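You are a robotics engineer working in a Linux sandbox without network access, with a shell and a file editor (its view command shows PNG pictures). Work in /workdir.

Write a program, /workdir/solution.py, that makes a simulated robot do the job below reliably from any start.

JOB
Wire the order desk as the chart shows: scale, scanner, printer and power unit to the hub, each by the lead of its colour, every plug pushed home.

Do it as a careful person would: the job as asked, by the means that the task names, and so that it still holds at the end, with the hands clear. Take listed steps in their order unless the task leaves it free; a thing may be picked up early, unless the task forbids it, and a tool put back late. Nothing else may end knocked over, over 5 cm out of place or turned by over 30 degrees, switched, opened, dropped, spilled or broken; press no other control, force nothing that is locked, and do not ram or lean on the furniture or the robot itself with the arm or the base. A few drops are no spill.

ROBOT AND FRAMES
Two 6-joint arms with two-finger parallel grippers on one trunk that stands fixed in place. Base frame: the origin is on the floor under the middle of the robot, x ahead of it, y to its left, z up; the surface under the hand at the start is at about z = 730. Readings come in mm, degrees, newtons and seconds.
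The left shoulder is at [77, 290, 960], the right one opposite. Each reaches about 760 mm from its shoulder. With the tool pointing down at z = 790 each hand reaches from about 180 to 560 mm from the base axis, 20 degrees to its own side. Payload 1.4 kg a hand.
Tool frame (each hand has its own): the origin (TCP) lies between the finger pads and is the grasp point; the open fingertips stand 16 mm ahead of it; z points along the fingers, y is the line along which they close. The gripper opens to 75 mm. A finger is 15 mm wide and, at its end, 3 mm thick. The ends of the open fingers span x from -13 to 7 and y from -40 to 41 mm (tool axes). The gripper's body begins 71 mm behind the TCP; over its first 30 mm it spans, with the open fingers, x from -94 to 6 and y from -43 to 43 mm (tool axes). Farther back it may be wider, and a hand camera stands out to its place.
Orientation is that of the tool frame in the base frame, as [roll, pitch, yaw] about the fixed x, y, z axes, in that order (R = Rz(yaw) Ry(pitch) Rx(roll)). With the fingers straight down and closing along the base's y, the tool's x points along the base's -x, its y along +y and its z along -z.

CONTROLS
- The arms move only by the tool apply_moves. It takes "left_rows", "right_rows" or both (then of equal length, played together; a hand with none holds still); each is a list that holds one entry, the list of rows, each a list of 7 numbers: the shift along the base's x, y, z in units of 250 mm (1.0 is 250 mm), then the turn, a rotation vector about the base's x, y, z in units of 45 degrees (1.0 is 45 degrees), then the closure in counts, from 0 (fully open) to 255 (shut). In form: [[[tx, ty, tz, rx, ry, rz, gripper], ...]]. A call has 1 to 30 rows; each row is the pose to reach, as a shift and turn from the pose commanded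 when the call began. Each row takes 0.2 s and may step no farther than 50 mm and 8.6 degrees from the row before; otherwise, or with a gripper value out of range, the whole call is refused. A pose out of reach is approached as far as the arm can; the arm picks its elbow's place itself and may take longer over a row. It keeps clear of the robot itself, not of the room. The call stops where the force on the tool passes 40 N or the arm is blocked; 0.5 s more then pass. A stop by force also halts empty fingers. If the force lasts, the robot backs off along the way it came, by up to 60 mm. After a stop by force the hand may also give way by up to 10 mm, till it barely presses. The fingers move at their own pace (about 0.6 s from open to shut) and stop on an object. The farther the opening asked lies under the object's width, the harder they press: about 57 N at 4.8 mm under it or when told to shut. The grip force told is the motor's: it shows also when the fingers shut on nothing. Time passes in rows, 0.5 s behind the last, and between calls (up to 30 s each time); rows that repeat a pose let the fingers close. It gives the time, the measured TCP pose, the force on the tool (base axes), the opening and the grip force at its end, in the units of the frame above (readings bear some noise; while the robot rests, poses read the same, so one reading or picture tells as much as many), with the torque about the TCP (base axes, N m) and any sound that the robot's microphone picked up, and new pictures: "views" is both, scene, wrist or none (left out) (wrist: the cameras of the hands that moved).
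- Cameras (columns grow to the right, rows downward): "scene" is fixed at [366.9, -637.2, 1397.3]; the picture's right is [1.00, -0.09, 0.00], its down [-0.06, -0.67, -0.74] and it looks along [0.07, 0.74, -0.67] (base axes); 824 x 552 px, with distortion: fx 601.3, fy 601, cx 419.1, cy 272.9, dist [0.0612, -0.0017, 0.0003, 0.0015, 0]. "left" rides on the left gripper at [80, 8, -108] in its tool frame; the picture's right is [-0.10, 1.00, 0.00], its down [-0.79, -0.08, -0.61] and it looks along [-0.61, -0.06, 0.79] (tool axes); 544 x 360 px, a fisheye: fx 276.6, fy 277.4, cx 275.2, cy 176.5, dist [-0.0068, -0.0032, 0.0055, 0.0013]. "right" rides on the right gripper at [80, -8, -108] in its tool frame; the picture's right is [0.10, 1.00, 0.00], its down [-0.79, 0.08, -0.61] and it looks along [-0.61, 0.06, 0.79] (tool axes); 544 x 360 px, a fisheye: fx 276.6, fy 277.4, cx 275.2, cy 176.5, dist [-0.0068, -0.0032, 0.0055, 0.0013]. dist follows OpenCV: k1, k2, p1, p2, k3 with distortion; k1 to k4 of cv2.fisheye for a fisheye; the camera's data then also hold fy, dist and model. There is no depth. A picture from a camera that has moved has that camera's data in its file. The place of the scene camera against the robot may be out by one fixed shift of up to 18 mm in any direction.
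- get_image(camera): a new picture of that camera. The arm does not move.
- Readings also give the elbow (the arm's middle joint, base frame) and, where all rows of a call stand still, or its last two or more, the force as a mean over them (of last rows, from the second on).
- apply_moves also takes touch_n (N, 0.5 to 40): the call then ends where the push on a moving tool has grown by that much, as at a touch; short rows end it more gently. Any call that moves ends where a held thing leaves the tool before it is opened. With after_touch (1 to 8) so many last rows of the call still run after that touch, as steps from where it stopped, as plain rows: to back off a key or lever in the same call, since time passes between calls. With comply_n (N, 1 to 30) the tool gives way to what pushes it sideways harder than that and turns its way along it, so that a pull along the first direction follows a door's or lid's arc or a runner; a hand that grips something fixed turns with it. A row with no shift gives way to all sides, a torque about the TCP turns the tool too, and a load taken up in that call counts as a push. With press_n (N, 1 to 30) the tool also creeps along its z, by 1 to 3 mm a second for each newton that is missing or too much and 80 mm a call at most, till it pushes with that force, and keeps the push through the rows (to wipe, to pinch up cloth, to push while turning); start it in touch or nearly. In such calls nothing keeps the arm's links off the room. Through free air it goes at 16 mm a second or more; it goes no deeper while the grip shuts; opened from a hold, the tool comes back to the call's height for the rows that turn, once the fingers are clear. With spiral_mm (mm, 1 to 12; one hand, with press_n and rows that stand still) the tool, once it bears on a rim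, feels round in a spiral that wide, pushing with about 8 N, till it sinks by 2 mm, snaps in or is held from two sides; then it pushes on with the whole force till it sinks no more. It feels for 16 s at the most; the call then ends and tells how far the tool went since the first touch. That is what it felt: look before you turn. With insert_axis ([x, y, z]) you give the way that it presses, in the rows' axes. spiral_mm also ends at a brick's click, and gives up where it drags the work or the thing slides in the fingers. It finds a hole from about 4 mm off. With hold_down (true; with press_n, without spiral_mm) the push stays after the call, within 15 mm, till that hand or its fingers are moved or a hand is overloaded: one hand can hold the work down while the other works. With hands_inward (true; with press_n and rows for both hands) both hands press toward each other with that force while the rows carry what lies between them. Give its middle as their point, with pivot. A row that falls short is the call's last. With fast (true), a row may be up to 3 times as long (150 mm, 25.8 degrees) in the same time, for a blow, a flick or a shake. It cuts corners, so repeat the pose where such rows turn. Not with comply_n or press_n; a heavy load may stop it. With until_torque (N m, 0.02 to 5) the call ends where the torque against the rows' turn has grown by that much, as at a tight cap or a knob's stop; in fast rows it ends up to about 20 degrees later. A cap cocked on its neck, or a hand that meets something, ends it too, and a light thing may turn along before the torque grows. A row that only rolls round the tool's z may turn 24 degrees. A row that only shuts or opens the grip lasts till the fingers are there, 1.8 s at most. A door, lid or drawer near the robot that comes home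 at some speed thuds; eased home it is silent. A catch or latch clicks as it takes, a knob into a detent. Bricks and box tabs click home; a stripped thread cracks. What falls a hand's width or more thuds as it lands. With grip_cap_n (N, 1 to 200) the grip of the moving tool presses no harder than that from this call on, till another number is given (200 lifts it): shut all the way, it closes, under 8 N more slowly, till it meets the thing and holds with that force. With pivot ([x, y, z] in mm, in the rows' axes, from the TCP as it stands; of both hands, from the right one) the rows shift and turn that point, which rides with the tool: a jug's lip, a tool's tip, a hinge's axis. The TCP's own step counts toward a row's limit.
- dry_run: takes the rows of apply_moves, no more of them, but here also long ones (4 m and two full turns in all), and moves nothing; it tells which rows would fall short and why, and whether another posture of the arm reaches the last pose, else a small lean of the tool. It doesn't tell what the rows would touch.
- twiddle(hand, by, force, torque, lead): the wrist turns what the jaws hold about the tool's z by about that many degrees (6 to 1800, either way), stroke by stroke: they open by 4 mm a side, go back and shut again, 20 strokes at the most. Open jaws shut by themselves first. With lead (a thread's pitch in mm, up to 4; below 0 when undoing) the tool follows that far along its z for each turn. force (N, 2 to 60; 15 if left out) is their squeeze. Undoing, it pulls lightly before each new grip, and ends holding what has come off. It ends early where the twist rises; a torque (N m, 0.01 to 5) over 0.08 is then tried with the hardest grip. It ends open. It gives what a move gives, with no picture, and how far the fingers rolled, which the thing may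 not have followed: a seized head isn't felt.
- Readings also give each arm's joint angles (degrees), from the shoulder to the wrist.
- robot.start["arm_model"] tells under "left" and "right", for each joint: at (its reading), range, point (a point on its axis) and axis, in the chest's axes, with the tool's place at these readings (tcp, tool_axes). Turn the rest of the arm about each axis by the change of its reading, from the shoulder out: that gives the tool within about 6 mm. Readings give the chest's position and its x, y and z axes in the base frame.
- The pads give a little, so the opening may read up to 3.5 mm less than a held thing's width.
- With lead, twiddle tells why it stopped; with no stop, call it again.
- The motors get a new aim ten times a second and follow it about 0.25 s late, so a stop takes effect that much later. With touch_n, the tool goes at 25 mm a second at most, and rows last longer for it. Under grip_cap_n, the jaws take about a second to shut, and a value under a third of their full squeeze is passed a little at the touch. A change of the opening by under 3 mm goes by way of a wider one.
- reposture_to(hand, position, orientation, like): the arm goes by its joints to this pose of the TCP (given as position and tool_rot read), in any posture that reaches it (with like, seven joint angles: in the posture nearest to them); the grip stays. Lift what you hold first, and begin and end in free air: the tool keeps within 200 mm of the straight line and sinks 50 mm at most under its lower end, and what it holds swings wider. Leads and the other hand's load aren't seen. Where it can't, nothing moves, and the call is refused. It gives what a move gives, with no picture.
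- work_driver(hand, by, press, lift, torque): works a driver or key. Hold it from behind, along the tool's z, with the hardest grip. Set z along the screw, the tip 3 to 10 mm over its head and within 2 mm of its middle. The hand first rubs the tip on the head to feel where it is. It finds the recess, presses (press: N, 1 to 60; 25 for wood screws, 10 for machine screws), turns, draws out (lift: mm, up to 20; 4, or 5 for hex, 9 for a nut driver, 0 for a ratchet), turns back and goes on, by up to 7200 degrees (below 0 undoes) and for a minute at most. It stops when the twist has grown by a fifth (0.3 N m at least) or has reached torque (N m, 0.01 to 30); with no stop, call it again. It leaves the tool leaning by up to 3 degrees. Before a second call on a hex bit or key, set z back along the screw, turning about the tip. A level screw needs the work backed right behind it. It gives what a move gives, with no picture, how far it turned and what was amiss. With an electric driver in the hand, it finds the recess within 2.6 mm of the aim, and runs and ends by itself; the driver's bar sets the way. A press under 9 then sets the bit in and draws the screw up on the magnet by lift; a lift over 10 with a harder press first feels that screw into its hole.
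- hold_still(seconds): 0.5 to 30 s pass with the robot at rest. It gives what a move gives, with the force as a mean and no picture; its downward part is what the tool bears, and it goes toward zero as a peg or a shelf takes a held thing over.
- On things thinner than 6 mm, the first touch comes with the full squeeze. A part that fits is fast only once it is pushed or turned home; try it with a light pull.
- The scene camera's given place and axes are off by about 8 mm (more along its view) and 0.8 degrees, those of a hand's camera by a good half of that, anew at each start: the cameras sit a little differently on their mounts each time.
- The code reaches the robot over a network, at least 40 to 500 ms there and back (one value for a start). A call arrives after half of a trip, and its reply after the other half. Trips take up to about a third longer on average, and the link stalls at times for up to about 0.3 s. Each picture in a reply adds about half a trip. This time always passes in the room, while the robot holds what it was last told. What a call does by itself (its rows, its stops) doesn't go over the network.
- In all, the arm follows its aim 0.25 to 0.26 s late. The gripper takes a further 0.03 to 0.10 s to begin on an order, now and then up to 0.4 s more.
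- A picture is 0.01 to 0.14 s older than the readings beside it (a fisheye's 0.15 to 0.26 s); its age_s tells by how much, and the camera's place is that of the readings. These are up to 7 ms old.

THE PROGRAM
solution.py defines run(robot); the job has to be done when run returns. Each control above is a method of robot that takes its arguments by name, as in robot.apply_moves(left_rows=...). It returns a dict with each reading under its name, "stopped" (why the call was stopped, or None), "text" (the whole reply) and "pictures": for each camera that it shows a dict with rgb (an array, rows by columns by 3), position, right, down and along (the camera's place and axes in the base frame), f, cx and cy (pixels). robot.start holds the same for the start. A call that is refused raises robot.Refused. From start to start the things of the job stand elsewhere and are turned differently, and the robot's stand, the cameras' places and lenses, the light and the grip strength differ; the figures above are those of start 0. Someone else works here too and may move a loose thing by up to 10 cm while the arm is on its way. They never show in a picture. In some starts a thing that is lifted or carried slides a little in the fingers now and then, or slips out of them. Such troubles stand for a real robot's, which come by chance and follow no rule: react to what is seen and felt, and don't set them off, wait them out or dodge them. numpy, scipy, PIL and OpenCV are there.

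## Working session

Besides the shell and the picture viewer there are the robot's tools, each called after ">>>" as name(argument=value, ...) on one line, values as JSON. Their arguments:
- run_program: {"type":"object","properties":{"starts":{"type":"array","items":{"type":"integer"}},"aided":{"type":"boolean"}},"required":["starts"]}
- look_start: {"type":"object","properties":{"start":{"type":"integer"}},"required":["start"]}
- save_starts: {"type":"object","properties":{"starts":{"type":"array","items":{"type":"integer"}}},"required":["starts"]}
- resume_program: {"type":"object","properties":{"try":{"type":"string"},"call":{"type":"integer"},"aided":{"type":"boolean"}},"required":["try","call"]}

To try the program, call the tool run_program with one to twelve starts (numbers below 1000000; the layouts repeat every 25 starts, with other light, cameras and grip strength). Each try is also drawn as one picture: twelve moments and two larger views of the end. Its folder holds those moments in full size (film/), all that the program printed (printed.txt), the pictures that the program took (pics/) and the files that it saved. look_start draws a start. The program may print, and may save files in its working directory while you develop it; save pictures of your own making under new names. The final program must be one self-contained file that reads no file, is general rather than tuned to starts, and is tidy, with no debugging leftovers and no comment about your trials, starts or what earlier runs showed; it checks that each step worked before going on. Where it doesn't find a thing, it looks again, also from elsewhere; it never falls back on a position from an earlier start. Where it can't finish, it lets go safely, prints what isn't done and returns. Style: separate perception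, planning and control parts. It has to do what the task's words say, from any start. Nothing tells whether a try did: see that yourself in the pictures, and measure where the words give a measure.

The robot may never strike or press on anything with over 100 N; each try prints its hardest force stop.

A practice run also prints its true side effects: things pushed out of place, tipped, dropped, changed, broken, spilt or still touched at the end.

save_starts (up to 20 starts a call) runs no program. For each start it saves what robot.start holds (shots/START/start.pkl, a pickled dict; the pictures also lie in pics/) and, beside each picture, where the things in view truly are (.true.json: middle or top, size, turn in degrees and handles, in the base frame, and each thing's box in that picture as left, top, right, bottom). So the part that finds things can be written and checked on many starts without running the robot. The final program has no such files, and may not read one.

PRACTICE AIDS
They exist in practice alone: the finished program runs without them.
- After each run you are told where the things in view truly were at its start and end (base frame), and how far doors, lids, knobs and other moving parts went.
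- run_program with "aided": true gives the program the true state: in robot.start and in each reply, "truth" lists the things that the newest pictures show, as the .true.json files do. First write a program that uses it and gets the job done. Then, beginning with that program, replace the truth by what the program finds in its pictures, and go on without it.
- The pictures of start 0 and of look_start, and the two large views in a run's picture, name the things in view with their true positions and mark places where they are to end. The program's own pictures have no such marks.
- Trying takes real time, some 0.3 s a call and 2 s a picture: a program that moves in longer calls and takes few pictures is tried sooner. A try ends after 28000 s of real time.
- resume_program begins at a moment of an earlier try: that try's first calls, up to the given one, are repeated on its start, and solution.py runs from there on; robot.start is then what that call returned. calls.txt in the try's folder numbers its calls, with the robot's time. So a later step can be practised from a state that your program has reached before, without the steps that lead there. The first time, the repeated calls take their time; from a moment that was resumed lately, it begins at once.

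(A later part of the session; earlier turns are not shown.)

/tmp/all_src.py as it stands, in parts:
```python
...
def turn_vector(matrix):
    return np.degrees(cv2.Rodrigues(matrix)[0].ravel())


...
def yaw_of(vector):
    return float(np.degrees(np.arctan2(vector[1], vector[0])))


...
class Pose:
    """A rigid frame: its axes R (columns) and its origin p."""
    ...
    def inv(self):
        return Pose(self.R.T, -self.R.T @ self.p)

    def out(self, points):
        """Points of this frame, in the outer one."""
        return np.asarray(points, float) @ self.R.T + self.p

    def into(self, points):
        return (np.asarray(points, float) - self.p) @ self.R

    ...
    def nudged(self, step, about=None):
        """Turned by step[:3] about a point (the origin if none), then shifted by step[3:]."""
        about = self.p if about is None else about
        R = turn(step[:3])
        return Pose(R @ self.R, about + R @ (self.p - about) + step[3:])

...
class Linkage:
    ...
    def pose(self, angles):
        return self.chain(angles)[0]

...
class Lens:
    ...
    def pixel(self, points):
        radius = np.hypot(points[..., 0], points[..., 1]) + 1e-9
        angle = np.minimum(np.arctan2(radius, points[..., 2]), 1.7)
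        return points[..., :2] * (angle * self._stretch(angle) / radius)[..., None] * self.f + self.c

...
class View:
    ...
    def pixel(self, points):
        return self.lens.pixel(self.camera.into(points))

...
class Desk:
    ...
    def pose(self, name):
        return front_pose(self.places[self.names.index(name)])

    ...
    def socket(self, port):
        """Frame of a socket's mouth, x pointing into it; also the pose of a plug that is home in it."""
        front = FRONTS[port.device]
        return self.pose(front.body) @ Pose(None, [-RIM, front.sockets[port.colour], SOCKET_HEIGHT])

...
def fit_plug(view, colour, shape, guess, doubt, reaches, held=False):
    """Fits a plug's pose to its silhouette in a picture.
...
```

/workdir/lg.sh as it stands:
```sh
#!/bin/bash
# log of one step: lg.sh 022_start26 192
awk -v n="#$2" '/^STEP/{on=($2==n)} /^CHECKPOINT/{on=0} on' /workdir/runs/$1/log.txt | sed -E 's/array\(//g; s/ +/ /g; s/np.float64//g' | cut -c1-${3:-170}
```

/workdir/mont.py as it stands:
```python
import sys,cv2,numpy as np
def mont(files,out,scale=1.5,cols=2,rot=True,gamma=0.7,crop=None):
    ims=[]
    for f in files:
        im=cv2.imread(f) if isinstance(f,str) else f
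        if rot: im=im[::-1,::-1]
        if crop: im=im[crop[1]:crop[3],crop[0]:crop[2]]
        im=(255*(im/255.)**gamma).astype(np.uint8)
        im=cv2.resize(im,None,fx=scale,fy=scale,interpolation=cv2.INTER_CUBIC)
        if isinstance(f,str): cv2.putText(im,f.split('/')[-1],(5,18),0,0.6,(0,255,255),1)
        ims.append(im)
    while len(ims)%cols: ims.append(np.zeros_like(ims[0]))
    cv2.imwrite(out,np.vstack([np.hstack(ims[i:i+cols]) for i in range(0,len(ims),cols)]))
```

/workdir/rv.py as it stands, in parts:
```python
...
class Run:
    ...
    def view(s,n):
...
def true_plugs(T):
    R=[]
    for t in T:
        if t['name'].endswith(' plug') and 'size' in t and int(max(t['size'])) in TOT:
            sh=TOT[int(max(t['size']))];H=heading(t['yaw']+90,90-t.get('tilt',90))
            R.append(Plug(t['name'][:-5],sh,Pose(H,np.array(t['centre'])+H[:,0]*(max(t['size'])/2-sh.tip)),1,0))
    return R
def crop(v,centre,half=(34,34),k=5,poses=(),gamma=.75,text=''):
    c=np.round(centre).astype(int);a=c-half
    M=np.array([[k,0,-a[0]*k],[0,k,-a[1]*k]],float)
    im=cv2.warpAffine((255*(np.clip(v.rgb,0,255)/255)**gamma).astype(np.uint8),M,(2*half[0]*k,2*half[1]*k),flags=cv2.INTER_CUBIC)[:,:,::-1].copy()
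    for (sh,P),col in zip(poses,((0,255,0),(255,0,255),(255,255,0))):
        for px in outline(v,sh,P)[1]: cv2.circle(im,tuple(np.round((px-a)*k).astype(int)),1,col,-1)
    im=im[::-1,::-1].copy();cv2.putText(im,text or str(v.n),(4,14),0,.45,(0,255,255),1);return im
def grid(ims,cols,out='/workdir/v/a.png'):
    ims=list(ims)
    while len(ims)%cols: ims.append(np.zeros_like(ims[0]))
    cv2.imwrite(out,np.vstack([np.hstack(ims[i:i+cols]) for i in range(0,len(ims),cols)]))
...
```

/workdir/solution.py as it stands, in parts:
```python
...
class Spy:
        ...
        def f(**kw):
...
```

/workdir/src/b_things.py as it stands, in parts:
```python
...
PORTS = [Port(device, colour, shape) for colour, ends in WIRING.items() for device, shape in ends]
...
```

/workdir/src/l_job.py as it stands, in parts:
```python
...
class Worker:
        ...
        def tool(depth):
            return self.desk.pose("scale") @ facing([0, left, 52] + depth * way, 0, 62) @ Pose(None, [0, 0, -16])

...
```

```bash
cd /workdir; cat > /tmp/i1.py <<'E'
exec(open('/workdir/rv.py').read())
import re
ims=[]
for run,port,ns in (('026_start73',PORTS[4],(273,286,299)),('026_start58',PORTS[5],(84,99,113)),('026_start50',PORTS[0],(223,236,249))):
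    r=Run(run);last=[p for p in true_plugs(r.looks[-1]['truth'])]
    print(run,port)
    for n in ns:
        n=min(r.by,key=lambda k:abs(k-n));v=r.view(n)
        if not v.load: print(n,'no load');continue
        S=v.desk.socket(port);est=v.tool@v.load.pose
        T=min((p.pose for p in true_plugs(v.l['truth']) if p.colour==port.colour and p.shape is port.shape),key=lambda Q:np.linalg.norm(Q.p-v.tool.p))
        # true socket: where the plug finally sat
        F=[p.pose for l in r.looks for p in true_plugs(l['truth']) if p.colour==port.colour and p.shape is port.shape and np.linalg.norm(p.pose.p-S.p)<25 and l['n']>n and not l['load']]
        tip=[port.shape.tip,0,0]
        print(n,'est',S.into(est.out(tip)),turn_vector((S.inv@est).R),'true',F[0].into(T.out(tip)) if F else None,turn_vector((F[0].inv@T).R) if F else None, 'yawS %.1f'%yaw_of(S.R[:,0]),F and '%.1f'%yaw_of(F[0].R[:,0]))
        ims.append(crop(v,v.pixel(est.out([-8,0,0])),(45,45),5,[(port.shape,est)],text='%s %d'%(run[-2:],n)))
grid(ims,3)
E
python /tmp/i1.py; ./lg.sh 026_start58 71 | grep -v "^ #" | head -60 | cut -c1-130
```

```text
026_start73 the yellow lead's plug in the scale
273 est [-10.11  -1.67  -0.52] [ 0.23 -0.07 -0.08] true [-9.19 -1.59 -0.57] [0. 0. 0.] yawS 4.7 5.0
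286 est [-9.77  1.82  0.97] [-0.05  0.01 -0.18] true [-8.88  2.39  0.83] [ 0. -1. -0.] yawS 4.9 5.0
299 est [-9.38  0.46 -0.19] [ 0.04 -0.16  0.05] true [-8.02  0.31 -0.14] [ 0. -1. -0.] yawS 4.8 5.0
026_start58 the yellow lead's plug in the hub
84 est [-40.56   4.7   22.36] [ 0.35 -0.91  0.41] true [-38.59   4.39  12.23] [-0.17 13.    0.99] yawS -0.1 0.0
97 est [-8.06  3.13  0.22] [0.06 0.18 0.53] true [-5.18  2.4  -7.86] [-0.14 10.    0.99] yawS -0.1 0.0
113 est [-6.32  1.67  1.13] [-0.52 -0.89  0.29] true [-3.17  1.4  -6.35] [-0.13  9.    0.99] yawS -0.1 0.0
026_start50 the red lead's plug in the scanner
223 est [-10.31   0.4   -0.34] [-0.11  0.14  0.18] true [-15.1    1.    -1.27] [0. 5. 0.] yawS 0.4 0.0
223 est [-10.31   0.4   -0.34] [-0.11  0.14  0.18] true [-15.1    1.    -1.27] [0. 5. 0.] yawS 0.4 0.0
255 est [-10.69   0.49  -0.53] [-0.11  0.21 -0.13] true [-15.1    1.    -1.27] [0. 5. 0.] yawS 0.4 0.0
STEP #71 t=114 real=275 plug y/hub left tilt 42 cost 0.4 [420. 204. 735.] yaw 36 
 look #73 l {'hub': 24, 'scanner': 10, 'scale': 12} [ 0.57 0.37 -1.33 -2.1 0.43 2.25]
 sight (0.89, [-0.3 , 0.52, 0.23]), 'yaw 36.8 pitch -0.5 roll -0.2')
 look #76 l {'hub': 21, 'scanner': 5, 'scale': 20} [ 0.64 0.62 -1.48 -2.68 -0.96 2.59]
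 closer (0.98, [-0.09, 0.04, 0. ]))
 down [-0.97 -0.18 1.99] pitch -0.3
 look #80 l {'hub': 20, 'scanner': 6, 'scale': 20} [ 0.63 0.56 -1.5 -2.23 -1.32 2.89]
 taken gap 15.6 share 0.92 vs plan [-2.9 -0.1 -1.6] [ 0.4 1.2 -0.4] vs guess [ 0.8 -0.1 1.1] [ 0.4 0.6 -0.4]
 look #84 l {'hub': 31, 'scanner': 13, 'power': 9, 'printer': 8, 'scale': 11} [ 1.02 -0.11 -1.25 -1.91 2.76 1.93]
 load gap 15.8 tight 0.78 [ 0.1 -0.1 1. ] [ 0.2 -0.2 -0.3] moved 0.9 loose 0.57 [-2.5 -0.1 0.7] [ 0. -7.7 -0.1]
 look #86 l {'hub': 27, 'scanner': 13, 'power': 9, 'printer': 9, 'scale': 7} [ 1.01 -0.2 -1.63 -3.46 0.4 1.84]
 load gap 15.8 tight 0.78 [0.1 0. 1.1] [ 0.3 -0. -0.1] moved 1.1 loose 0.49 [-3. -0. 0.8] [ 0. -7.4 0.2]
 before [-11.23 -1.03 -0.17] room 6.5
 touch [0. 0.] [-1.42 1.28 -4.48] promise 0.01
 touch [0. 0.] [-1.21 1.44 -0.38] promise 0.46
 try [-1.08 1.39 0.29]
 touch [-0.2 0.2] [-1.13 0.28 0.17] promise 0.88
 try [0.32 0.1 0.59]
 touch [-0.6 -0.6] [-3.36 1.17 -4.86] promise 0.02
 touch [-0.6 -0.6] [-1.17 -1.58 1.52] promise 0.46
 try [-0.35 -0.85 1.64]
 look #97 l {'hub': 28, 'scanner': 13, 'power': 9, 'printer': 7, 'scale': 8} [ 1.07 -0.07 -1.31 -1.79 2.86 1.59]
 load gap 15.6 tight 0.55 [0. 0.1 0.5] [-0.3 -0.2 0.3] moved 0.4 loose 0.61 [-2. -0. -0.4] [ 0.1 -7.1 0.1]
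 before [-8.11 3.21 -0.34] room 6.5
 touch [-0.6 -0.8] [ 0.25 -1.41 -2.37] promise 0.27
 try [ 0.42 -1.15 -1.2 ]
 touch [-0.6 -0.6] [ 0.05 -1.71 -1.07] promise 0.49
 try [ 0.32 -1.55 -0.4 ]
 touch [ 0. -1.] [ 0.15 -1.27 -1.17] promise 0.50
 try [ 0.41 -0.7 -0.9 ]
 touch [0.2 1.2] [0.51 0.79 0.53] promise 0.72
 try [ 2.13 2.56 -0.25]
 home [4.89 2.68 0.98] False
 rock [ 5.32 2.4 -1.12] False
 relaxed [ 5.32 2.4 -1.12]
 touch [ 0.2 -1.4] [ 0.65 0.59 -2.06] promise 0.85
 try [ 0.69 0.85 -1.9 ]
 look #113 l {'hub': 28, 'scanner': 13, 'power': 9, 'printer': 8, 'scale': 6} [ 1.07 -0.15 -1.42 -1.87 2.95 1.39]
 load gap 15.6 tight 0.69 [0. 0.1 0.3] [ 0.1 -1.2 0.1] moved 0.3 loose 0.78 [-1.9 -0.2 0.1] [-0. -8.2 -0.2]
 before [-6.34 1.65 1.07] room 6.1
 touch [-0.2 1.4] [ 0.38 -0.74 -0.85] promise 0.61
 try [ 0.04 -0.48 -0.88]
 touch [0. 1.6] [ 0.36 -0.75 -0.01] promise 0.55
 try [ 0.54 -0.53 0.52]
 touch [0.2 1.8] [ 0.11 -0.29 1.5 ] promise 0.89
 try [ 0.51 -0.09 3.06]
 touch [1. 2.] [0.16 0.56 1.39] promise 0.82
 try [0.41 0.82 1.57]
 touch [ 0.8 -1.4] [ 0.08 0.81 -1.55] promise 1.00
 try [ 0.31 0.81 -0.94]
SETBACK the plug does not go in
 look #127 l {'hub': 25, 'scanner': 13, 'power': 9, 'printer': 7, 'scale': 13} [ 0.99 -0.08 -1.57 -2.5 1.91 2.04]
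```

View /workdir/v/a.png

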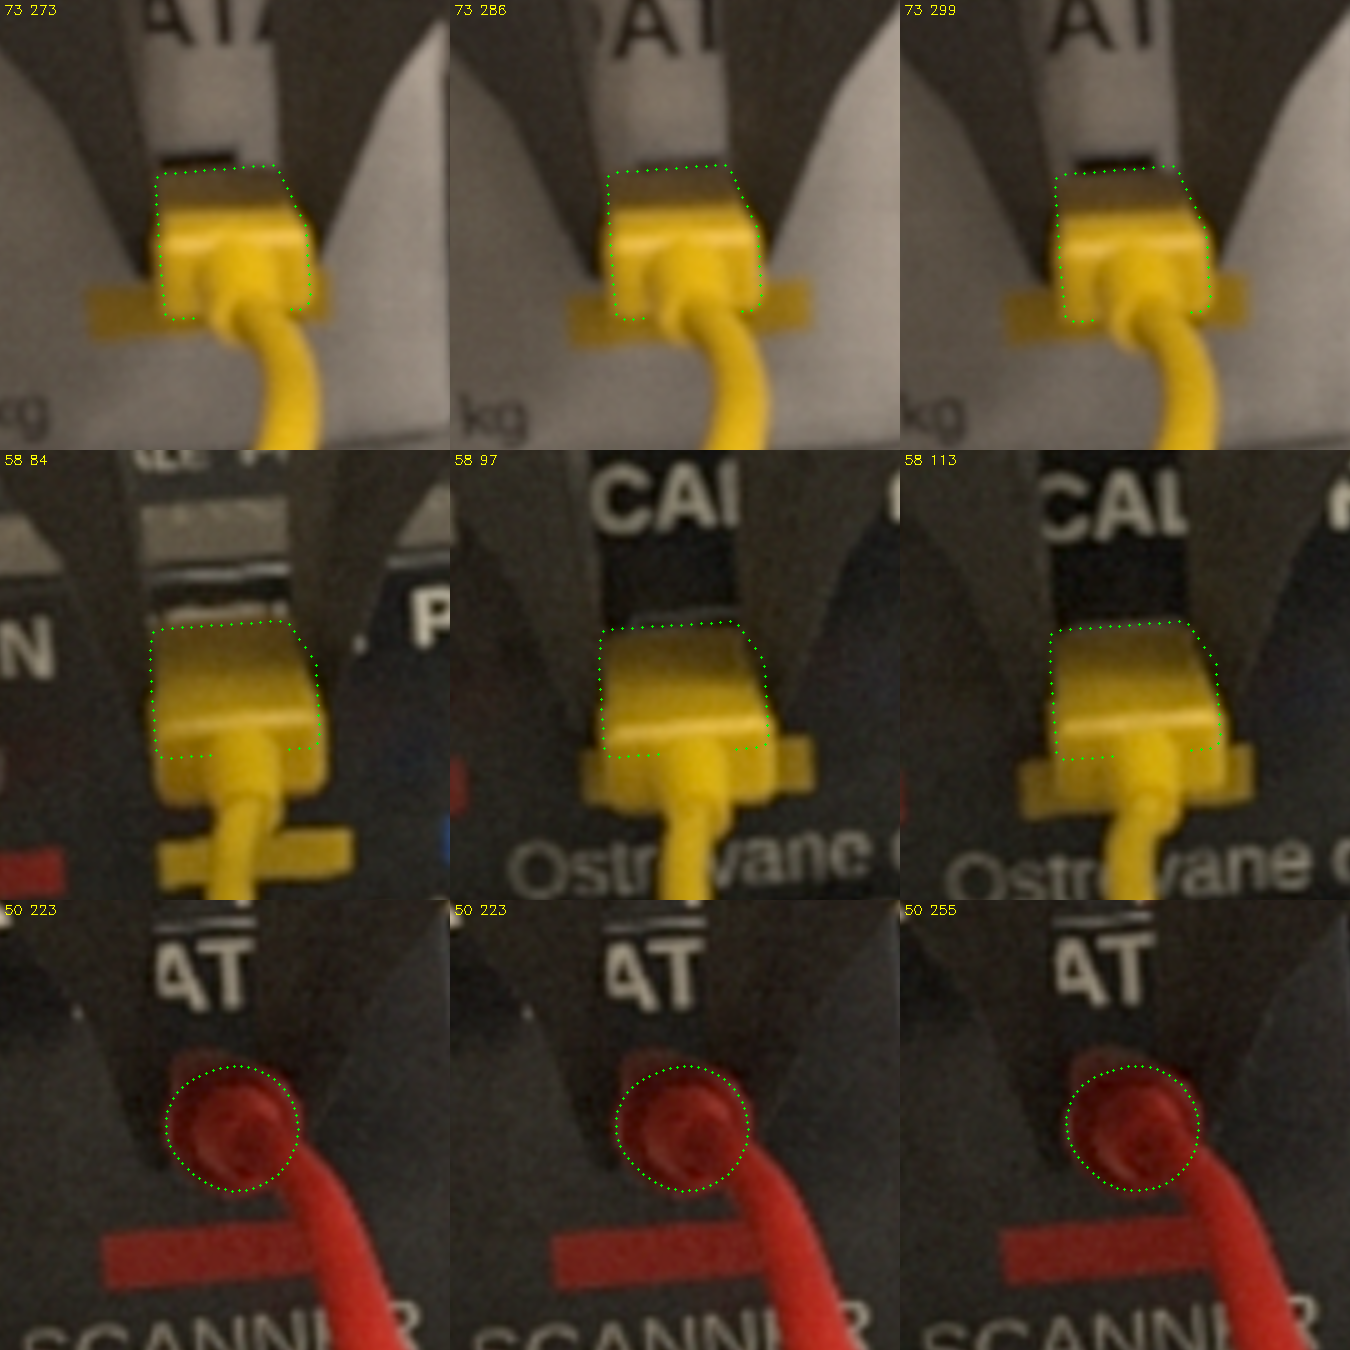

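```bash
cd /workdir; cat > /tmp/i2.py <<'E'
exec(open('/workdir/rv.py').read())
import re,sys
out=[]
for d in sorted(glob.glob('/workdir/runs/02[246]_start*'))[int(sys.argv[1])::2]:
    run=d.split('/')[-1];r=Run(run);text=open(d+'/log.txt').read().splitlines();taken=None
    for i,l in enumerate(text):
        if l.startswith('  taken'): n0=int(re.search(r'#(\d+)',text[i-1])[1]);taken=None;first=True
        if l.startswith('  load gap'):
            n=int(re.search(r'#(\d+)',text[i-1])[1]);v=r.view(n)
            if taken is None:
                taken=v.load.pose;v0=r.view(n0);sh=v.load.shape;col=v.load.colour
                def tru(v):
                    P=[p.pose for p in true_plugs(v.l['truth']) if p.colour==col and p.shape is sh and np.linalg.norm(p.pose.p-v.tool.p)<45]
                    return v.tool.inv@min(P,key=lambda Q:np.linalg.norm(Q.p-v.tool.p)) if P else None
                T0=tru(v0)
            T=tru(v)
            if T is None or T0 is None: continue
            tip=[sh.tip,0,0];err=taken.into(T.out(tip))-tip;pit=turn_vector((taken.inv@T).R)[1]
            G=v.tool@taken;mid=np.array([-sh.length*.63,0,0]);fits=[fit_plug(v,col,sh,G,(0.5,3,0.7,0.3,0.4,0.6),(3,2),held=True),fit_plug(v,col,sh,G,(0.5,1,0.7,4,0.5,4),(10,6,3,2),held=True)]
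            for p,x,z in((8,0,-4),(0,0,-4),(0,-4,-2),(-8,0,-4),(0,3,-2)):
                fits.append(fit_plug(v,col,sh,G@Pose().nudged(np.array([0,p,0,x,0,z]),mid),(0.5,3,0.7,2,0.5,2),(5,3,2),held=True))
            out.append(dict(run=run,n=n,shape=sh.name,err=err,pit=pit,first=first,setback='SETBACK' in text[i+1],fits=[(G.into(P.out(tip))-tip,turn_vector((G.inv@P).R)[1],s,np.linalg.norm(G.into(P.out([-sh.length,0,0]))-[-sh.length,0,0])) for P,s in fits]));first=False
pickle.dump(out,open('/tmp/i2_%s.pkl'%sys.argv[1],'wb'))
E
(python /tmp/i2.py 0 & python /tmp/i2.py 1; wait); cat > /tmp/i3.py <<'E'
import pickle,numpy as np
np.set_printoptions(precision=1,suppress=True,linewidth=220)
O=pickle.load(open('/tmp/i2_0.pkl','rb'))+pickle.load(open('/tmp/i2_1.pkl','rb'));print(len(O))
for o in O:
    bad=abs(o['err'][2])>2.6 or abs(o['pit'])>4.5 or abs(o['err'][0])>4
    S=np.array([f[2] for f in o['fits']]);gain=S[2:].max()-S[0]
    if bad or o['setback'] or gain>.1: print(o['run'][-2:],o['n'],o['shape'][:5],'F' if o['first'] else ' ','BAD' if bad else '   ','SB' if o['setback'] else '  ',o['err'],'%.0f'%o['pit'],(S*100).astype(int),'best',o['fits'][int(np.argmax(S))][0],'%.0f'%o['fits'][int(np.argmax(S))][1])
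E
python /tmp/i3.py
```

```text
638
26 60 USB-A F BAD SB [-5.6  1.3  4.8] -7 [66 91 37 32 68 43 71] best [-7.7 -0.  -0.6] 8
26 85 barre F        [-2.5  0.5 -0.6] 0 [68 54 85 34 69 46 71] best [-0.1 -0.7 -9.2] 14
26 117 barre F        [-3.1  0.6 -0.8] 1 [63 63 91 36 91 36 63] best [-0.4 -0.4 -8.6] 13
26 178 USB-C F BAD    [-4.5  1.5  0.3] -0 [93 75 92 61 57 43 93] best [-0.  -0.5 -0.3] 1
26 387 barre F        [-3.7 -0.1 -0.5] 0 [70 68 91 83 78 41 70] best [-0.3 -0.5 -9.3] 14
26 411 netwo F        [-3.4  1.7 -0.7] -0 [77 76 89 64 87 51 73] best [-0.7 -0.7 -9.4] 13
28 163 USB-C          [-3.6  2.  -0.1] 0 [57 61 72 70 72 68 80] best [ 0.9 -0.8 -0.3] -4
31 232 netwo F        [-2.8  1.1  1.1] -4 [69 79 83 83 79 79 77] best [ -4.    0.2 -10.2] 14
31 234 netwo   BAD    [-2.7  1.6 -2.3] 5 [87 81 76 83 87 85 87] best [-0.1 -0.1 -2.1] 3
33 84 barre   BAD    [ 0.2 -1.5  2.2] -6 [82 80 89 33 67 51 80] best [ 0.1  0.  -4.6] 6
33 183 barre F        [ 0.  -0.9 -0.6] 0 [63 59 91 40 66 31 68] best [-0.2 -0.5 -8.9] 13
33 286 netwo   BAD    [-0.5 -1.  -3.2] 5 [91 89 82 62 82 75 91] best [-0.1 -0.4  0.1] -1
33 382 jack          [-1.9 -1.6 -1.5] 1 [53 62 71 50 43 34 64] best [-1.3 -0.  -6.2] 8
36 40 jack          [-2.2  2.4 -1.4] 1 [58 60 53 55 67 63 75] best [ 3.1  0.4 -6.1] 8
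36 180 barre F        [-0.8  3.2 -0.8] -0 [68 70 91 53 89 38 68] best [-0.5  0.8 -9.2] 14
36 207 netwo F BAD SB [-5.4  2.2 -1. ] 0 [83 80 92 92 91 60 92] best [-0.7  0.2 -7.6] 9
38 45 barre F        [1.9 5.1 0.5] -2 [72 67 91 73 63 40 72] best [-0.1  0.1 -7.3] 11
38 107 USB-A   BAD    [-4.   6.3 -0.1] -0 [83 79 82 82 83 67 83] best [-4.5  0.1 -5.9] 10
38 133 jack F BAD    [-5.7  6.1 -0.3] -0 [75 77 83 47 85 50 79] best [-3.6  0.  -4.9] 8
38 135 jack   BAD    [-5.3  6.8 -0. ] -0 [66 47 50 49 50 50 56] best [-0.   0.  -0.4] 1
38 216 USB-C F BAD    [-5.6  7.9 -0.4] -1 [95 91 66 59 68 64 93] best [-0.   0.2 -0.5] 1
38 218 USB-C   BAD    [-6.   8.4 -1.8] 3 [74 74 73 73 59 75 75] best [-0.1  0.1  0.4] -3
25 73 barre F        [-3.8 -0.7 -0.1] -0 [68 40 83 72 67 34 65] best [ -0.8   0.2 -10.5] 16
25 75 barre   BAD    [-3.  -1.   1.8] -6 [85 82 73 59 75 57 85] best [-0.   0.   0.2] -1
25 104 barre F        [-3.2 -1.1 -0.6] -0 [68 38 80 57 70 44 72] best [ -0.5  -0.2 -10.4] 16
25 244 netwo F BAD SB [-4.9 -1.9  0.7] -2 [83 79 73 67 61 61 77] best [-0.1  0.2 -0.1] -2
25 266 netwo F BAD    [-4.4 -0.4 -0.8] 1 [79 71 75 75 71 67 81] best [ 2.   0.1 -0.1] -0
25 268 netwo   BAD    [-4.3 -0.3 -0.9] 2 [87 58 73 75 71 51 87] best [-0.   0.1 -0. ] -0
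25 311 netwo F BAD SB [-2.3 -1.2 -2.6] 4 [83 83 75 72 70 85 81] best [-2.1  0.7  3.2] -10
35 178 barre F        [ 2.4  4.8 -0.3] -1 [72 70 91 40 68 33 70] best [-0.4  0.1 -9.7] 14
41 31 USB-A F BAD    [-4.1 -0.1 -0.1] -1 [75 85 87 65 83 65 87] best [-1.8  0.  -4.6] 8
41 33 USB-A          [-3.6  0.8 -0.7] 0 [63 80 76 78 78 78 75] best [-7.1 -0.2 -4.2] 6
41 116 USB-C F BAD    [-6.9 -0.1  0.3] -2 [83 65 63 61 62 77 76] best [ 0.  -0.1 -0.3] 1
41 118 USB-C   BAD    [-6.6  0.2 -2.2] 3 [85 63 78 80 74 72 85] best [-0.  -0.3 -0.4] 1
41 146 netwo   BAD    [ 3.4  0.7 -3.7] 5 [67 65 60 85 65 53 63] best [ 0.2 -0.   0. ] -1
41 172 netwo   BAD    [-2.4 -0.9 -2.9] 8 [85 77 80 80 76 69 85] best [-0.1 -0.2  0.2] -2
41 273 jack F BAD    [-4.4 -0.5  0.2] -1 [78 77 66 51 74 36 77] best [-0.  -0.4 -0.1] 0
41 275 jack   BAD    [-4.7  0.6 -0.4] 1 [73 50 45 47 42 45 44] best [-0.  -0.1  0.2] -1
44 66 USB-A F BAD    [-0.9  4.4 -2.9] 5 [77 83 89 87 87 60 87] best [-0.5  0.4 -6.9] 11
44 125 USB-C F BAD    [-7.6  4.1  2.9] -10 [82 83 87 87 87 64 87] best [-0.1 -0.6 -4.4] 7
44 127 USB-C   BAD    [-7.5  5.7 -0.2] -1 [88 70 84 85 86 55 85] best [-0.1 -0.4 -0.1] -1
44 176 netwo   BAD    [ 3.5  6.3 -2.5] 5 [87 87 60 85 61 71 85] best [-0.  -0.  -0.4] 0
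44 202 netwo   BAD    [-1.7  4.9 -2.3] 5 [87 87 68 80 68 79 87] best [-0.1 -0.3  0.3] -1
46 39 USB-A F        [-2.7  0.8 -0.2] 0 [77 80 89 89 87 64 91] best [ 1.5 -0.3 -6.7] 10
46 67 barre F        [-0.9  0.4 -1.2] -0 [68 53 82 51 83 31 70] best [-3.3  0.3 -6.5] 11
46 97 barre   BAD    [-1.4  0.5  2. ] -6 [85 87 75 47 87 52 85] best [-1.2 -0.2  0.2] -0
46 178 netwo F     SB [ 1.3  4.2 -1.5] 3 [44 35 36 32 44 34 46] best [ 2.8 -0.3 -0.2] -2
46 199 netwo F     SB [ 0.8  2.9 -1.3] 1 [45 87 20 32 39 30 43] best [-1.6  3.5  0.7] -0
46 260 netwo F        [ 0.6  5.3 -0.2] -1 [32 87 40 38 42 42 36] best [-4.6  4.4  1.3] 0
46 306 USB-A          [-1.9  1.1  0.7] -2 [67 77 53 63 77 79 79] best [-0.4  0.5  1.3] -7
48 168 barre F BAD    [-0.3 -3.1  0.8] -5 [74 78 62 72 78 34 76] best [-1.1 -0.8 -0.7] 1
48 378 jack F        [-0.8 -1.5 -1.9] 1 [72 73 89 85 80 41 62] best [ 0.1  1.1 -5.2] 6
48 380 jack          [-0.5 -1.5 -1.5] 1 [44 67 66 53 40 51 55] best [-1.2  0.7 -4.2] 5
48 648 netwo          [-3.  -2.1 -1.7] 4 [79 82 85 85 83 59 89] best [ 0.6 -0.5  0.2] -3
48 720 netwo F BAD    [-4.3 -2.2  0.2] -1 [80 75 85 85 85 65 85] best [-0.6  0.  -6.6] 9
48 722 netwo          [-4.  -1.7 -0.1] -0 [76 84 83 84 83 80 86] best [ 2.   0.1 -5.5] 4
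50 124 USB-A          [-1.3 -0.5 -0.2] 0 [56 75 75 79 75 75 75] best [-1.5 -0.5 -5.1] 4
50 171 USB-A F        [-0.7  0.4 -0.4] -0 [81 85 94 92 96 57 81] best [-2.8  0.3  0.3] 1
50 173 USB-A          [-0.7 -0.5 -0.1] 0 [67 79 83 83 83 81 86] best [-0.6 -0.5 -5.6] 5
50 221 jack F BAD    [-4.5  0.3 -1. ] 6 [89 89 30 71 87 44 89] best [-0.  -0.2  0.1] -0
50 223 jack   BAD    [-4.3  0.2 -0.9] 5 [87 87 50 64 85 34 56] best [-0.  -0.2  0.4] -1
50 286 jack   BAD    [-4.3 -0.5 -2.9] 9 [89 89 46 44 89 51 89] best [-0.1 -0.5 -0.2] -0
50 340 jack F        [-0.  -0.4 -0. ] 0 [73 70 89 59 64 41 71] best [-0.9 -1.1 -5. ] 7
50 370 USB-A F        [-2.2  0.4  1.5] -3 [62 70 75 75 73 62 77] best [ 0.9 -0.5  0.6] -5
50 430 netwo F        [-3.1 -1.2 -0.2] -1 [73 84 84 84 82 83 71] best [-3.4 -0.  -6.4] 5
57 43 barre F        [-3.   0.1 -1.5] 2 [68 53 78 80 67 40 63] best [-0.3  0.1 -9.6] 14
57 104 USB-C          [ 0.6  1.6 -1.1] 1 [72 78 86 86 80 85 88] best [ 1.8  0.2 -0.4] -3
57 196 USB-A F        [-0.5  1.2 -0.9] 1 [71 78 80 70 82 61 75] best [-3.9  0.1  1.2] -1
62 152 barre F        [ 0.5  0.4 -0.9] -2 [51 53 61 36 70 48 61] best [-2.7 -0.7 -1.5] 4
67 188 netwo F        [1.5 0.5 0.4] -1 [77 87 80 76 89 89 87] best [-3.7 -0.2  0.7] -2
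67 217 netwo F BAD    [ 5.3  1.7 -2.2] -2 [87 83 60 59 67 69 81] best [ 0.  -0.1 -0.2] 0
67 219 netwo   BAD    [ 4.9  1.9 -2.1] 1 [77 79 57 69 61 65 77] best [ 1.6 -0.2 -0.4] -0
67 284 USB-A   BAD    [ 2.2  1.  -3.4] 5 [86 88 78 67 86 77 88] best [ 0.2  0.  -0.3] 0
67 307 USB-A F BAD    [-6.1  1.9  4.7] -8 [64 79 36 35 68 62 64] best [-2.6  0.6 -0.6] 6
67 309 USB-A   BAD    [-5.7  1.5  4.5] -6 [69 71 62 62 75 79 79] best [0.5 0.2 1.2] -6
71 38 barre F        [-0.2  0.8 -1. ] 0 [55 46 82 82 65 51 53] best [ -0.5  -0.4 -10. ] 15
71 40 barre   BAD    [-0.9  1.3  2.8] -8 [85 85 80 80 85 85 85] best [-0.  -0.1  0. ] -1
71 67 barre F        [ 0.5  1.2 -0.8] -0 [72 60 89 33 71 40 72] best [-0.6 -0.3 -9.8] 15
71 209 jack F        [-1.5  1.6  0.1] 1 [66 67 80 52 78 65 76] best [-0.7  0.  -6.3] 9
71 237 netwo   BAD    [ 0.8  0.3 -2.7] 5 [81 69 64 82 83 85 86] best [ 1.8  0.  -1. ] 0
71 261 netwo F BAD    [-4.4  0.  -0.8] 1 [87 66 82 82 89 44 72] best [-3.6 -0.1  0. ] 1
71 263 netwo   BAD    [-4.5  0.1 -0.2] 2 [95 69 80 82 80 50 95] best [-0.1 -0.4 -0.3] -0
74 152 netwo F BAD    [-5.6  1.3  0.5] 1 [77 74 80 59 67 59 80] best [ 0.2 -0.  -6.4] 10
74 154 netwo   BAD    [-5.7  1.2 -1.4] 5 [79 79 76 57 53 62 79] best [-0.1  0.2 -0.1] -1
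74 264 USB-C          [-0.6  0.1 -0.7] 0 [61 72 75 74 65 53 63] best [-0.6 -0.7 -7.3] 9
27 24 jack F BAD    [-5.1 11.9  0.5] -6 [89 84 80 83 80 86 81] best [-0.1 -0.2 -1.1] 0
27 53 USB-A F BAD    [ 1.5 12.   1.6] -8 [93 66 76 63 66 59 91] best [-0.  -0.2 -0. ] -0
27 112 USB-C F BAD    [-5.3 12.5 -3.4] 6 [89 91 70 77 91 85 89] best [-0.9 -0.2  0. ] 0
27 114 USB-C   BAD    [-5.  12.7 -1.6] 2 [78 75 75 75 46 77 75] best [ 0.  -0.2 -0.2] 1
27 136 barre F        [ 3.  11.2  0.3] -0 [70 69 85 82 71 45 74] best [-0.9 -0.  -9.1] 14
27 138 barre   BAD    [ 4.5 12.7  0.7] 1 [78 80 73 71 58 76 80] best [-1.1  0.2  0.4] -0
27 163 barre F BAD    [ 6.5 10.8 -0.9] 1 [74 74 85 66 70 39 74] best [-0.3 -0.2 -9.5] 14
27 165 barre   BAD    [ 6.5 12.3  0.4] -3 [87 82 85 36 82 47 87] best [-0.   0.3  0. ] -1
27 190 netwo F BAD    [ 6.2 10.9 -1. ] 2 [83 83 82 76 80 75 83] best [-0.  -0.1 -0.1] 0
27 192 netwo   BAD    [ 6.3 11.1 -1.1] 1 [85 69 83 82 82 83 93] best [ 1.9  0.1 -1.1] 1
27 217 netwo   BAD    [-0.4 11.7 -2.8] 5 [97 73 87 87 97 97 97] best [-0.1  0.2 -0.4] 0
30 118 barre F        [-0.6 -0.1 -0.5] 0 [59 51 87 83 63 27 61] best [ -0.3  -0.2 -10. ] 15
30 226 USB-A F BAD    [-0.4  1.5 -7.1] 13 [75 62 80 66 66 69 73] best [-2.2  0.2 -9.7] 9
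30 228 USB-A          [ 0.1  1.6 -2.4] 2 [71 64 75 77 75 75 97] best [0.7 0.4 3.7] -13
32 230 barre F BAD    [-5.2  2.   1.5] -3 [78 34 91 91 91 42 80] best [-0.4  0.3 -9.2] 14
32 232 barre   BAD    [-5.1  1.8  0.8] -1 [68 35 42 71 69 46 68] best [-1.2 -1.1 -8.5] 13
34 130 netwo   BAD    [ 2.3  3.5 -2.7] 1 [83 81 64 64 81 69 81] best [ 0.  -0.  -0.6] 1
34 154 USB-A F BAD    [-5.5  4.3 -0.7] 2 [91 91 80 63 80 75 93] best [ 0.6  0.2 -0.5] 0
34 156 USB-A   BAD    [-6.3  3.9  0.1] 0 [86 68 77 79 77 79 86] best [ 0.6  0.1 -0.2] 0
34 205 USB-C   BAD    [-4.   3.  -0.7] 1 [68 70 70 68 67 67 65] best [-7.7 -0.2 -4.1] 5
34 271 netwo F        [-3.8  3.7  0.7] -1 [75 82 87 61 83 63 85] best [-1.3 -0.5 -8.9] 13
34 273 netwo   BAD    [-4.1  3.1 -0.7] 2 [87 67 83 82 83 62 69] best [-0.1  0.4 -0.1] -0
34 369 barre F BAD    [-4.4  3.6  0.1] -1 [77 70 87 33 87 34 75] best [-0.6  0.  -5.3] 8
34 371 barre   BAD    [-4.3  2.9  2. ] -5 [78 46 55 58 58 36 60] best [-0.  -0.1 -0.2] 1
37 88 netwo   BAD    [-1.1  1.6 -2.4] 5 [89 87 76 69 67 87 89] best [-0.1 -0.1 -0.1] -0
37 173 barre F        [-0.4  0.7 -0.8] -1 [70 60 83 46 74 42 76] best [ 0.1  0.1 -5.2] 7
40 30 USB-A          [-2.7  2.1 -0.3] -1 [73 87 81 86 83 88 85] best [-1.  -0.4 -4.8] 3
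40 85 barre F        [-3.7  1.9 -0.4] 1 [65 59 85 85 63 65 65] best [ -1.1  -0.1 -10.1] 15
40 87 barre   BAD    [-3.3  2.4  2. ] -6 [85 85 83 87 73 87 85] best [-0.  -0.1 -0.2] -0
40 205 netwo F BAD    [-5.5  2.3 -1.1] 3 [85 62 82 82 82 75 85] best [-0.  -0.2  0.1] -1
40 207 netwo   BAD    [-5.3  3.   0.6] -1 [91 62 78 66 89 79 67] best [-0.  -0.2  0.3] -1
40 232 barre F BAD    [-4.1  2.8 -0.9] 1 [72 75 78 78 76 41 75] best [-1.2  0.7 -6.8] 11
29 48 barre F BAD    [ 5.5 -3.9 -0.5] 0 [72 56 66 72 74 71 70] best [-3.1  0.1  0.7] 0
29 50 barre   BAD    [ 5.9 -3.8  0.7] -3 [87 87 82 76 87 89 87] best [ 0.8 -0.   0.3] -2
29 77 barre F BAD    [ 5.2 -4.  -1.1] 1 [67 57 62 72 69 42 65] best [ 0.2  0.4 -1.3] 1
29 79 barre   BAD    [ 5.  -4.7  1.1] -2 [81 79 71 68 81 54 81] best [ 2.  -0.  -0.3] -2
29 107 netwo F BAD    [ 7.4 -3.6 -1.3] 2 [77 79 78 64 76 63 75] best [-1.5 -0.2 -0. ] 0
29 109 netwo   BAD    [ 7.  -3.  -1.4] 2 [79 77 76 62 76 69 81] best [0.9 0.  0.1] -2
29 135 netwo F BAD    [ 6.9 -2.  -0.7] -1 [89 60 82 73 89 79 89] best [-0.  -0.2 -0.3] -0
29 137 netwo   BAD    [ 6.7 -1.8 -0.3] -0 [77 60 82 66 76 65 77] best [  0.   -0.6 -11. ] 15
29 160 USB-A F BAD    [ 6.9 -2.8 -1.1] -0 [100 100  62  85  60  61 100] best [-0.  -0.2 -0.2] 0
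29 162 USB-A   BAD    [ 6.5 -3.2 -1. ] -0 [75 75 78 79 85 78 77] best [-5.9 -0.1 -4.3] 4
29 188 jack F BAD    [ 9.  -2.6 -0.5] -0 [73 75 28 42 73 40 75] best [-2.  -0.1  0.4] -0
29 190 jack   BAD    [ 8.3 -3.3 -0. ] -0 [62 64 33 34 44 50 64] best [-1.4  0.1  0.4] -0
29 218 USB-A F BAD    [ 6.2 -3.2  0.2] -2 [81 85 85 85 85 83 75] best [-5.5 -0.2  2.1] -6
29 220 USB-A   BAD    [ 5.7 -2.7 -2.2] 4 [85 79 80 80 76 83 83] best [-0.   0.  -0.2] 1
29 245 USB-C F BAD    [ 4.  -4.3 -0.3] -1 [87 85 84 88 78 87 87] best [-1.2 -0.3 -7.1] 13
29 247 USB-C   BAD    [ 4.2 -5.3 -1.8] 2 [76 74 78 77 75 70 72] best [-1.7 -0.2 -6.7] 10
39 50 barre F        [ 2.   1.7 -1.1] -0 [70 48 85 83 62 70 68] best [-0.5  1.1 -9.3] 13
39 177 USB-C F BAD    [-2.7  1.2  1.5] -5 [91 76 72 72 72 78 80] best [-0.  -0.5 -0.6] 2
39 203 netwo          [-0.8  0.4 -1.4] 1 [71 66 87 80 80 48 71] best [ -0.9   0.1 -10.1] 15
39 222 netwo          [-1.5  0.8 -2.5] 4 [73 64 85 82 82 38 75] best [ -0.8  -0.  -10.1] 15
39 248 barre F        [ 1.   1.5 -1.1] 1 [65 42 85 82 75 34 63] best [-0.7  1.1 -9.3] 14
39 276 netwo F        [-0.5  1.  -1.6] 2 [71 62 82 83 82 50 75] best [-0.4 -0.1 -9.2] 12
39 278 netwo          [-0.8  0.2 -1. ] 0 [73 73 83 82 82 41 75] best [-1.   0.1 -9.2] 12
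39 295 netwo          [-0.7  0.7 -1.5] 2 [73 62 85 82 82 42 77] best [ -0.6  -0.1 -10.3] 14
43 41 barre F        [-3.7  4.8 -0.7] 1 [59 55 91 78 73 31 63] best [-0.7  0.  -9.3] 14
43 72 barre F        [-2.9  4.4 -1.4] 2 [68 46 89 61 73 59 68] best [ -0.9  -0.4 -10.3] 16
43 102 netwo F BAD    [-4.6  4.6  1.3] -2 [81 73 72 74 78 76 85] best [ 0.4 -0.1 -9.4] 13
43 104 netwo   BAD    [-4.7  5.  -1.1] 2 [87 64 83 83 80 57 89] best [ 1.3  0.4 -0.7] 0
43 132 netwo F BAD    [-7.2  3.4  0.5] -1 [85 64 65 69 65 62 85] best [-0.   0.1 -0.3] 0
43 134 netwo   BAD    [-7.5  3.1 -0.6] 1 [85 67 80 83 82 69 75] best [-0.  -0.   0.1] -1
45 53 jack F        [-3.6 -1.8  0.2] -0 [73 76 87 41 78 36 65] best [-0.1  0.7 -4.9] 7
45 148 USB-C F BAD    [-5.4 -1.6 -0.4] -0 [81 83 68 65 81 48 83] best [-1.6  0.1 -0.1] -0
45 150 USB-C   BAD    [-5.4 -2.3  0.2] -1 [73 73 78 59 73 57 73] best [-0.4 -0.1 -3.7] 7
45 178 netwo F        [ 1.1 -3.1 -0.8] 1 [77 76 82 82 82 56 87] best [-0.7  0.2  1.7] -7
45 308 barre F BAD SB [-4.6 -7.7 11.5] -18 [31 55 31 38 23 25 34] best [-7.4 -0.3  4. ] -1
47 86 barre F BAD    [ 2.3  3.2 -2.2] 5 [74 46 76 70 76 72 72] best [ -0.6  -0.5 -11.1] 17
47 202 netwo   BAD    [ 0.6  5.1 -2.7] 6 [79 79 82 82 77 70 81] best [ -1.   -0.4 -11.1] 15
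49 51 barre F        [-3.3  0.5 -0. ] -0 [61 60 80 52 63 37 62] best [ -0.7   0.5 -11.5] 16
49 53 barre          [-3.8  0.8 -0.2] -1 [63 65 78 60 63 52 59] best [ -1.5   0.8 -10.7] 15
49 119 USB-A          [-0.9  1.8 -0.7] -1 [70 82 91 90 90 55 87] best [-2.2 -0.3 -7.4] 10
49 401 netwo F BAD    [-5.8  1.7  0.3] 7 [70 67 75 67 80 61 78] best [-4.5  0.3 -6.6] 11
49 403 netwo   BAD    [-7.7  1.5 -3.6] 16 [69 71 72 70 72 70 72] best [-1.3  0.1 -5.8] 5
49 435 netwo   BAD    [-8.   1.8 -6. ] 21 [61 60 71 71 67 71 59] best [-1.2  0.4 -4. ] -2
49 474 netwo   BAD    [-8.2  2.2 -8.2] 24 [54 67 76 76 76 65 50] best [-2.   0.6 -8.6] 13
51 57 USB-A F BAD    [-8.1  0.   1.9] -4 [76 76 51 50 76 58 78] best [ 1.7 -0.2 -1.3] 2
51 59 USB-A   BAD    [-7.8  0.4 -0.9] 1 [80 80 38 39 80 64 78] best [-0.   0.1 -0.9] 2
51 96 barre F        [-2.2 -0.4 -0.9] -0 [74 61 92 43 78 72 76] best [ -0.2  -0.4 -10.1] 15
51 127 barre F        [-1.  -0.2 -1.6] 0 [65 27 60 91 68 42 68] best [ -0.3  -0.3 -10.8] 16
58 84 USB-A F BAD    [ 1.7 -1.3 -9.9] 17 [77 57 88 90 75 95 81] best [-0.9 -0.2  3.5] -13
58 86 USB-A   BAD    [ 1.7 -1.1 -8.8] 15 [77 48 88 84 86 91 95] best [ 0.8 -0.1  3.2] -13
58 97 USB-A   BAD    [ 1.8 -1.6 -8.4] 13 [55 61 89 89 89 85 85] best [-0.3 -0.4 -6.4] 4
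58 113 USB-A   BAD    [ 2.  -1.1 -8.5] 13 [69 77 77 77 77 89 77] best [-0.6 -0.2  2.5] -12
58 181 USB-A   BAD    [-1.9 -1.9 -2.6] 6 [58 55 43 56 47 50 68] best [ 1.2  0.1 -3.2] 6
58 271 USB-A F     SB [-1.5 -1.7  0.6] -1 [70 86 85 82 85 62 63] best [-7.4 -0.2 -2.1] 5
58 295 USB-A F     SB [-1.1 -0.8 -0.2] 0 [54 89 88 78 87 63 65] best [-6.8  0.1 -2.3] 5
58 397 barre F        [-0.4 -2.6 -1.5] -0 [76 75 85 41 87 55 74] best [-2.8 -0.2  1.8] -2
65 46 barre F        [-2.9  2.8 -1.7] 2 [55 59 82 80 58 59 68] best [ -1.2   0.4 -10.6] 15
65 48 barre   BAD    [-3.   2.4  2.5] -8 [85 85 82 78 76 85 85] best [-0.1  0.2  0.1] -1
65 77 barre   BAD    [-1.3  0.9  1.6] -6 [78 82 70 42 78 38 74] best [-0.7 -0.5 -1.1] 1
65 106 USB-A F        [-3.3  3.1  0.6] -1 [75 72 85 89 85 54 55] best [-0.8 -0.2 -6.9] 12
65 108 USB-A          [-3.8  3.7  1. ] -3 [68 74 84 82 82 83 77] best [-0.6 -0.4 -6.1] 7
65 136 jack F        [-3.1  2.9 -1. ] 2 [72 68 92 91 92 30 91] best [-0.7 -0.8 -5.5] 7
65 222 USB-C F        [-1.9  2.9 -0.6] -2 [70 67 77 80 78 36 68] best [ 0.1 -0.7 -7.1] 12
65 224 USB-C          [-2.3  3.4 -0.6] -2 [61 78 79 77 81 46 72] best [-3.4 -0.6 -5.5] 7
70 56 jack F     SB [-1.1 -4.  -2.2] 2 [67 56 42 71 63 29 65] best [ 3.8  1.5 -5.5] 4
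70 80 jack F     SB [-0.2 -4.2 -1.3] 2 [80 81 40 76 82 55 78] best [-3.9 -0.6  1. ] -3
70 135 netwo   BAD    [-2.7 -3.4 -2.1] 6 [85 85 66 76 83 67 87] best [ 1.3  0.2 -1.2] 1
70 219 barre F BAD    [-2.6 -3.8  1.7] -5 [93 93 64 62 93 89 93] best [ 0.  -0.1 -0.2] 0
70 353 netwo F BAD    [-4.4 -3.2 -0.8] 1 [85 83 71 69 48 67 85] best [-0.   0.4 -0.7] 2
70 355 netwo   BAD    [-4.3 -3.5 -1.5] 4 [87 89 67 71 75 73 89] best [-2.5  0.1  0. ] 1
70 385 barre F BAD    [ -7.  -17.3   1. ] -5 [95 95 78 57 95 95 95] best [-0.   0.2 -0.1] -0
70 387 barre   BAD    [ -4.4 -12.8   0.2] -1 [89 89 70 72 89 93 89] best [ 1.1  0.2 -0.3] -1
73 51 barre F        [ 0.9 -4.   0.5] -1 [75 77 89 59 67 34 75] best [-0.7 -0.2 -8.2] 13
73 80 barre F     SB [-0.4 -4.7 -0.9] 0 [91 89 60 68 91 68 89] best [-0.1 -0.4 -0.5] -1
73 136 USB-A F BAD    [ 1.8 -2.9 -2.7] 3 [91 78 83 89 83 62 91] best [ 1.7 -0.4 -0.5] -0
73 244 netwo   BAD    [ 1.5 -4.1 -3. ] 6 [95 91 74 82 78 48 93] best [-0.1 -0.1  0.1] -1
73 273 USB-C          [ 3.4 -4.1 -1.6] 3 [72 68 85 85 83 68 57] best [-1.7 -0.5 -6.5] 10
73 299 USB-C          [ 3.7 -4.3 -1. ] 1 [66 78 85 85 85 81 85] best [-0.6 -0.5 -6.2] 9
```

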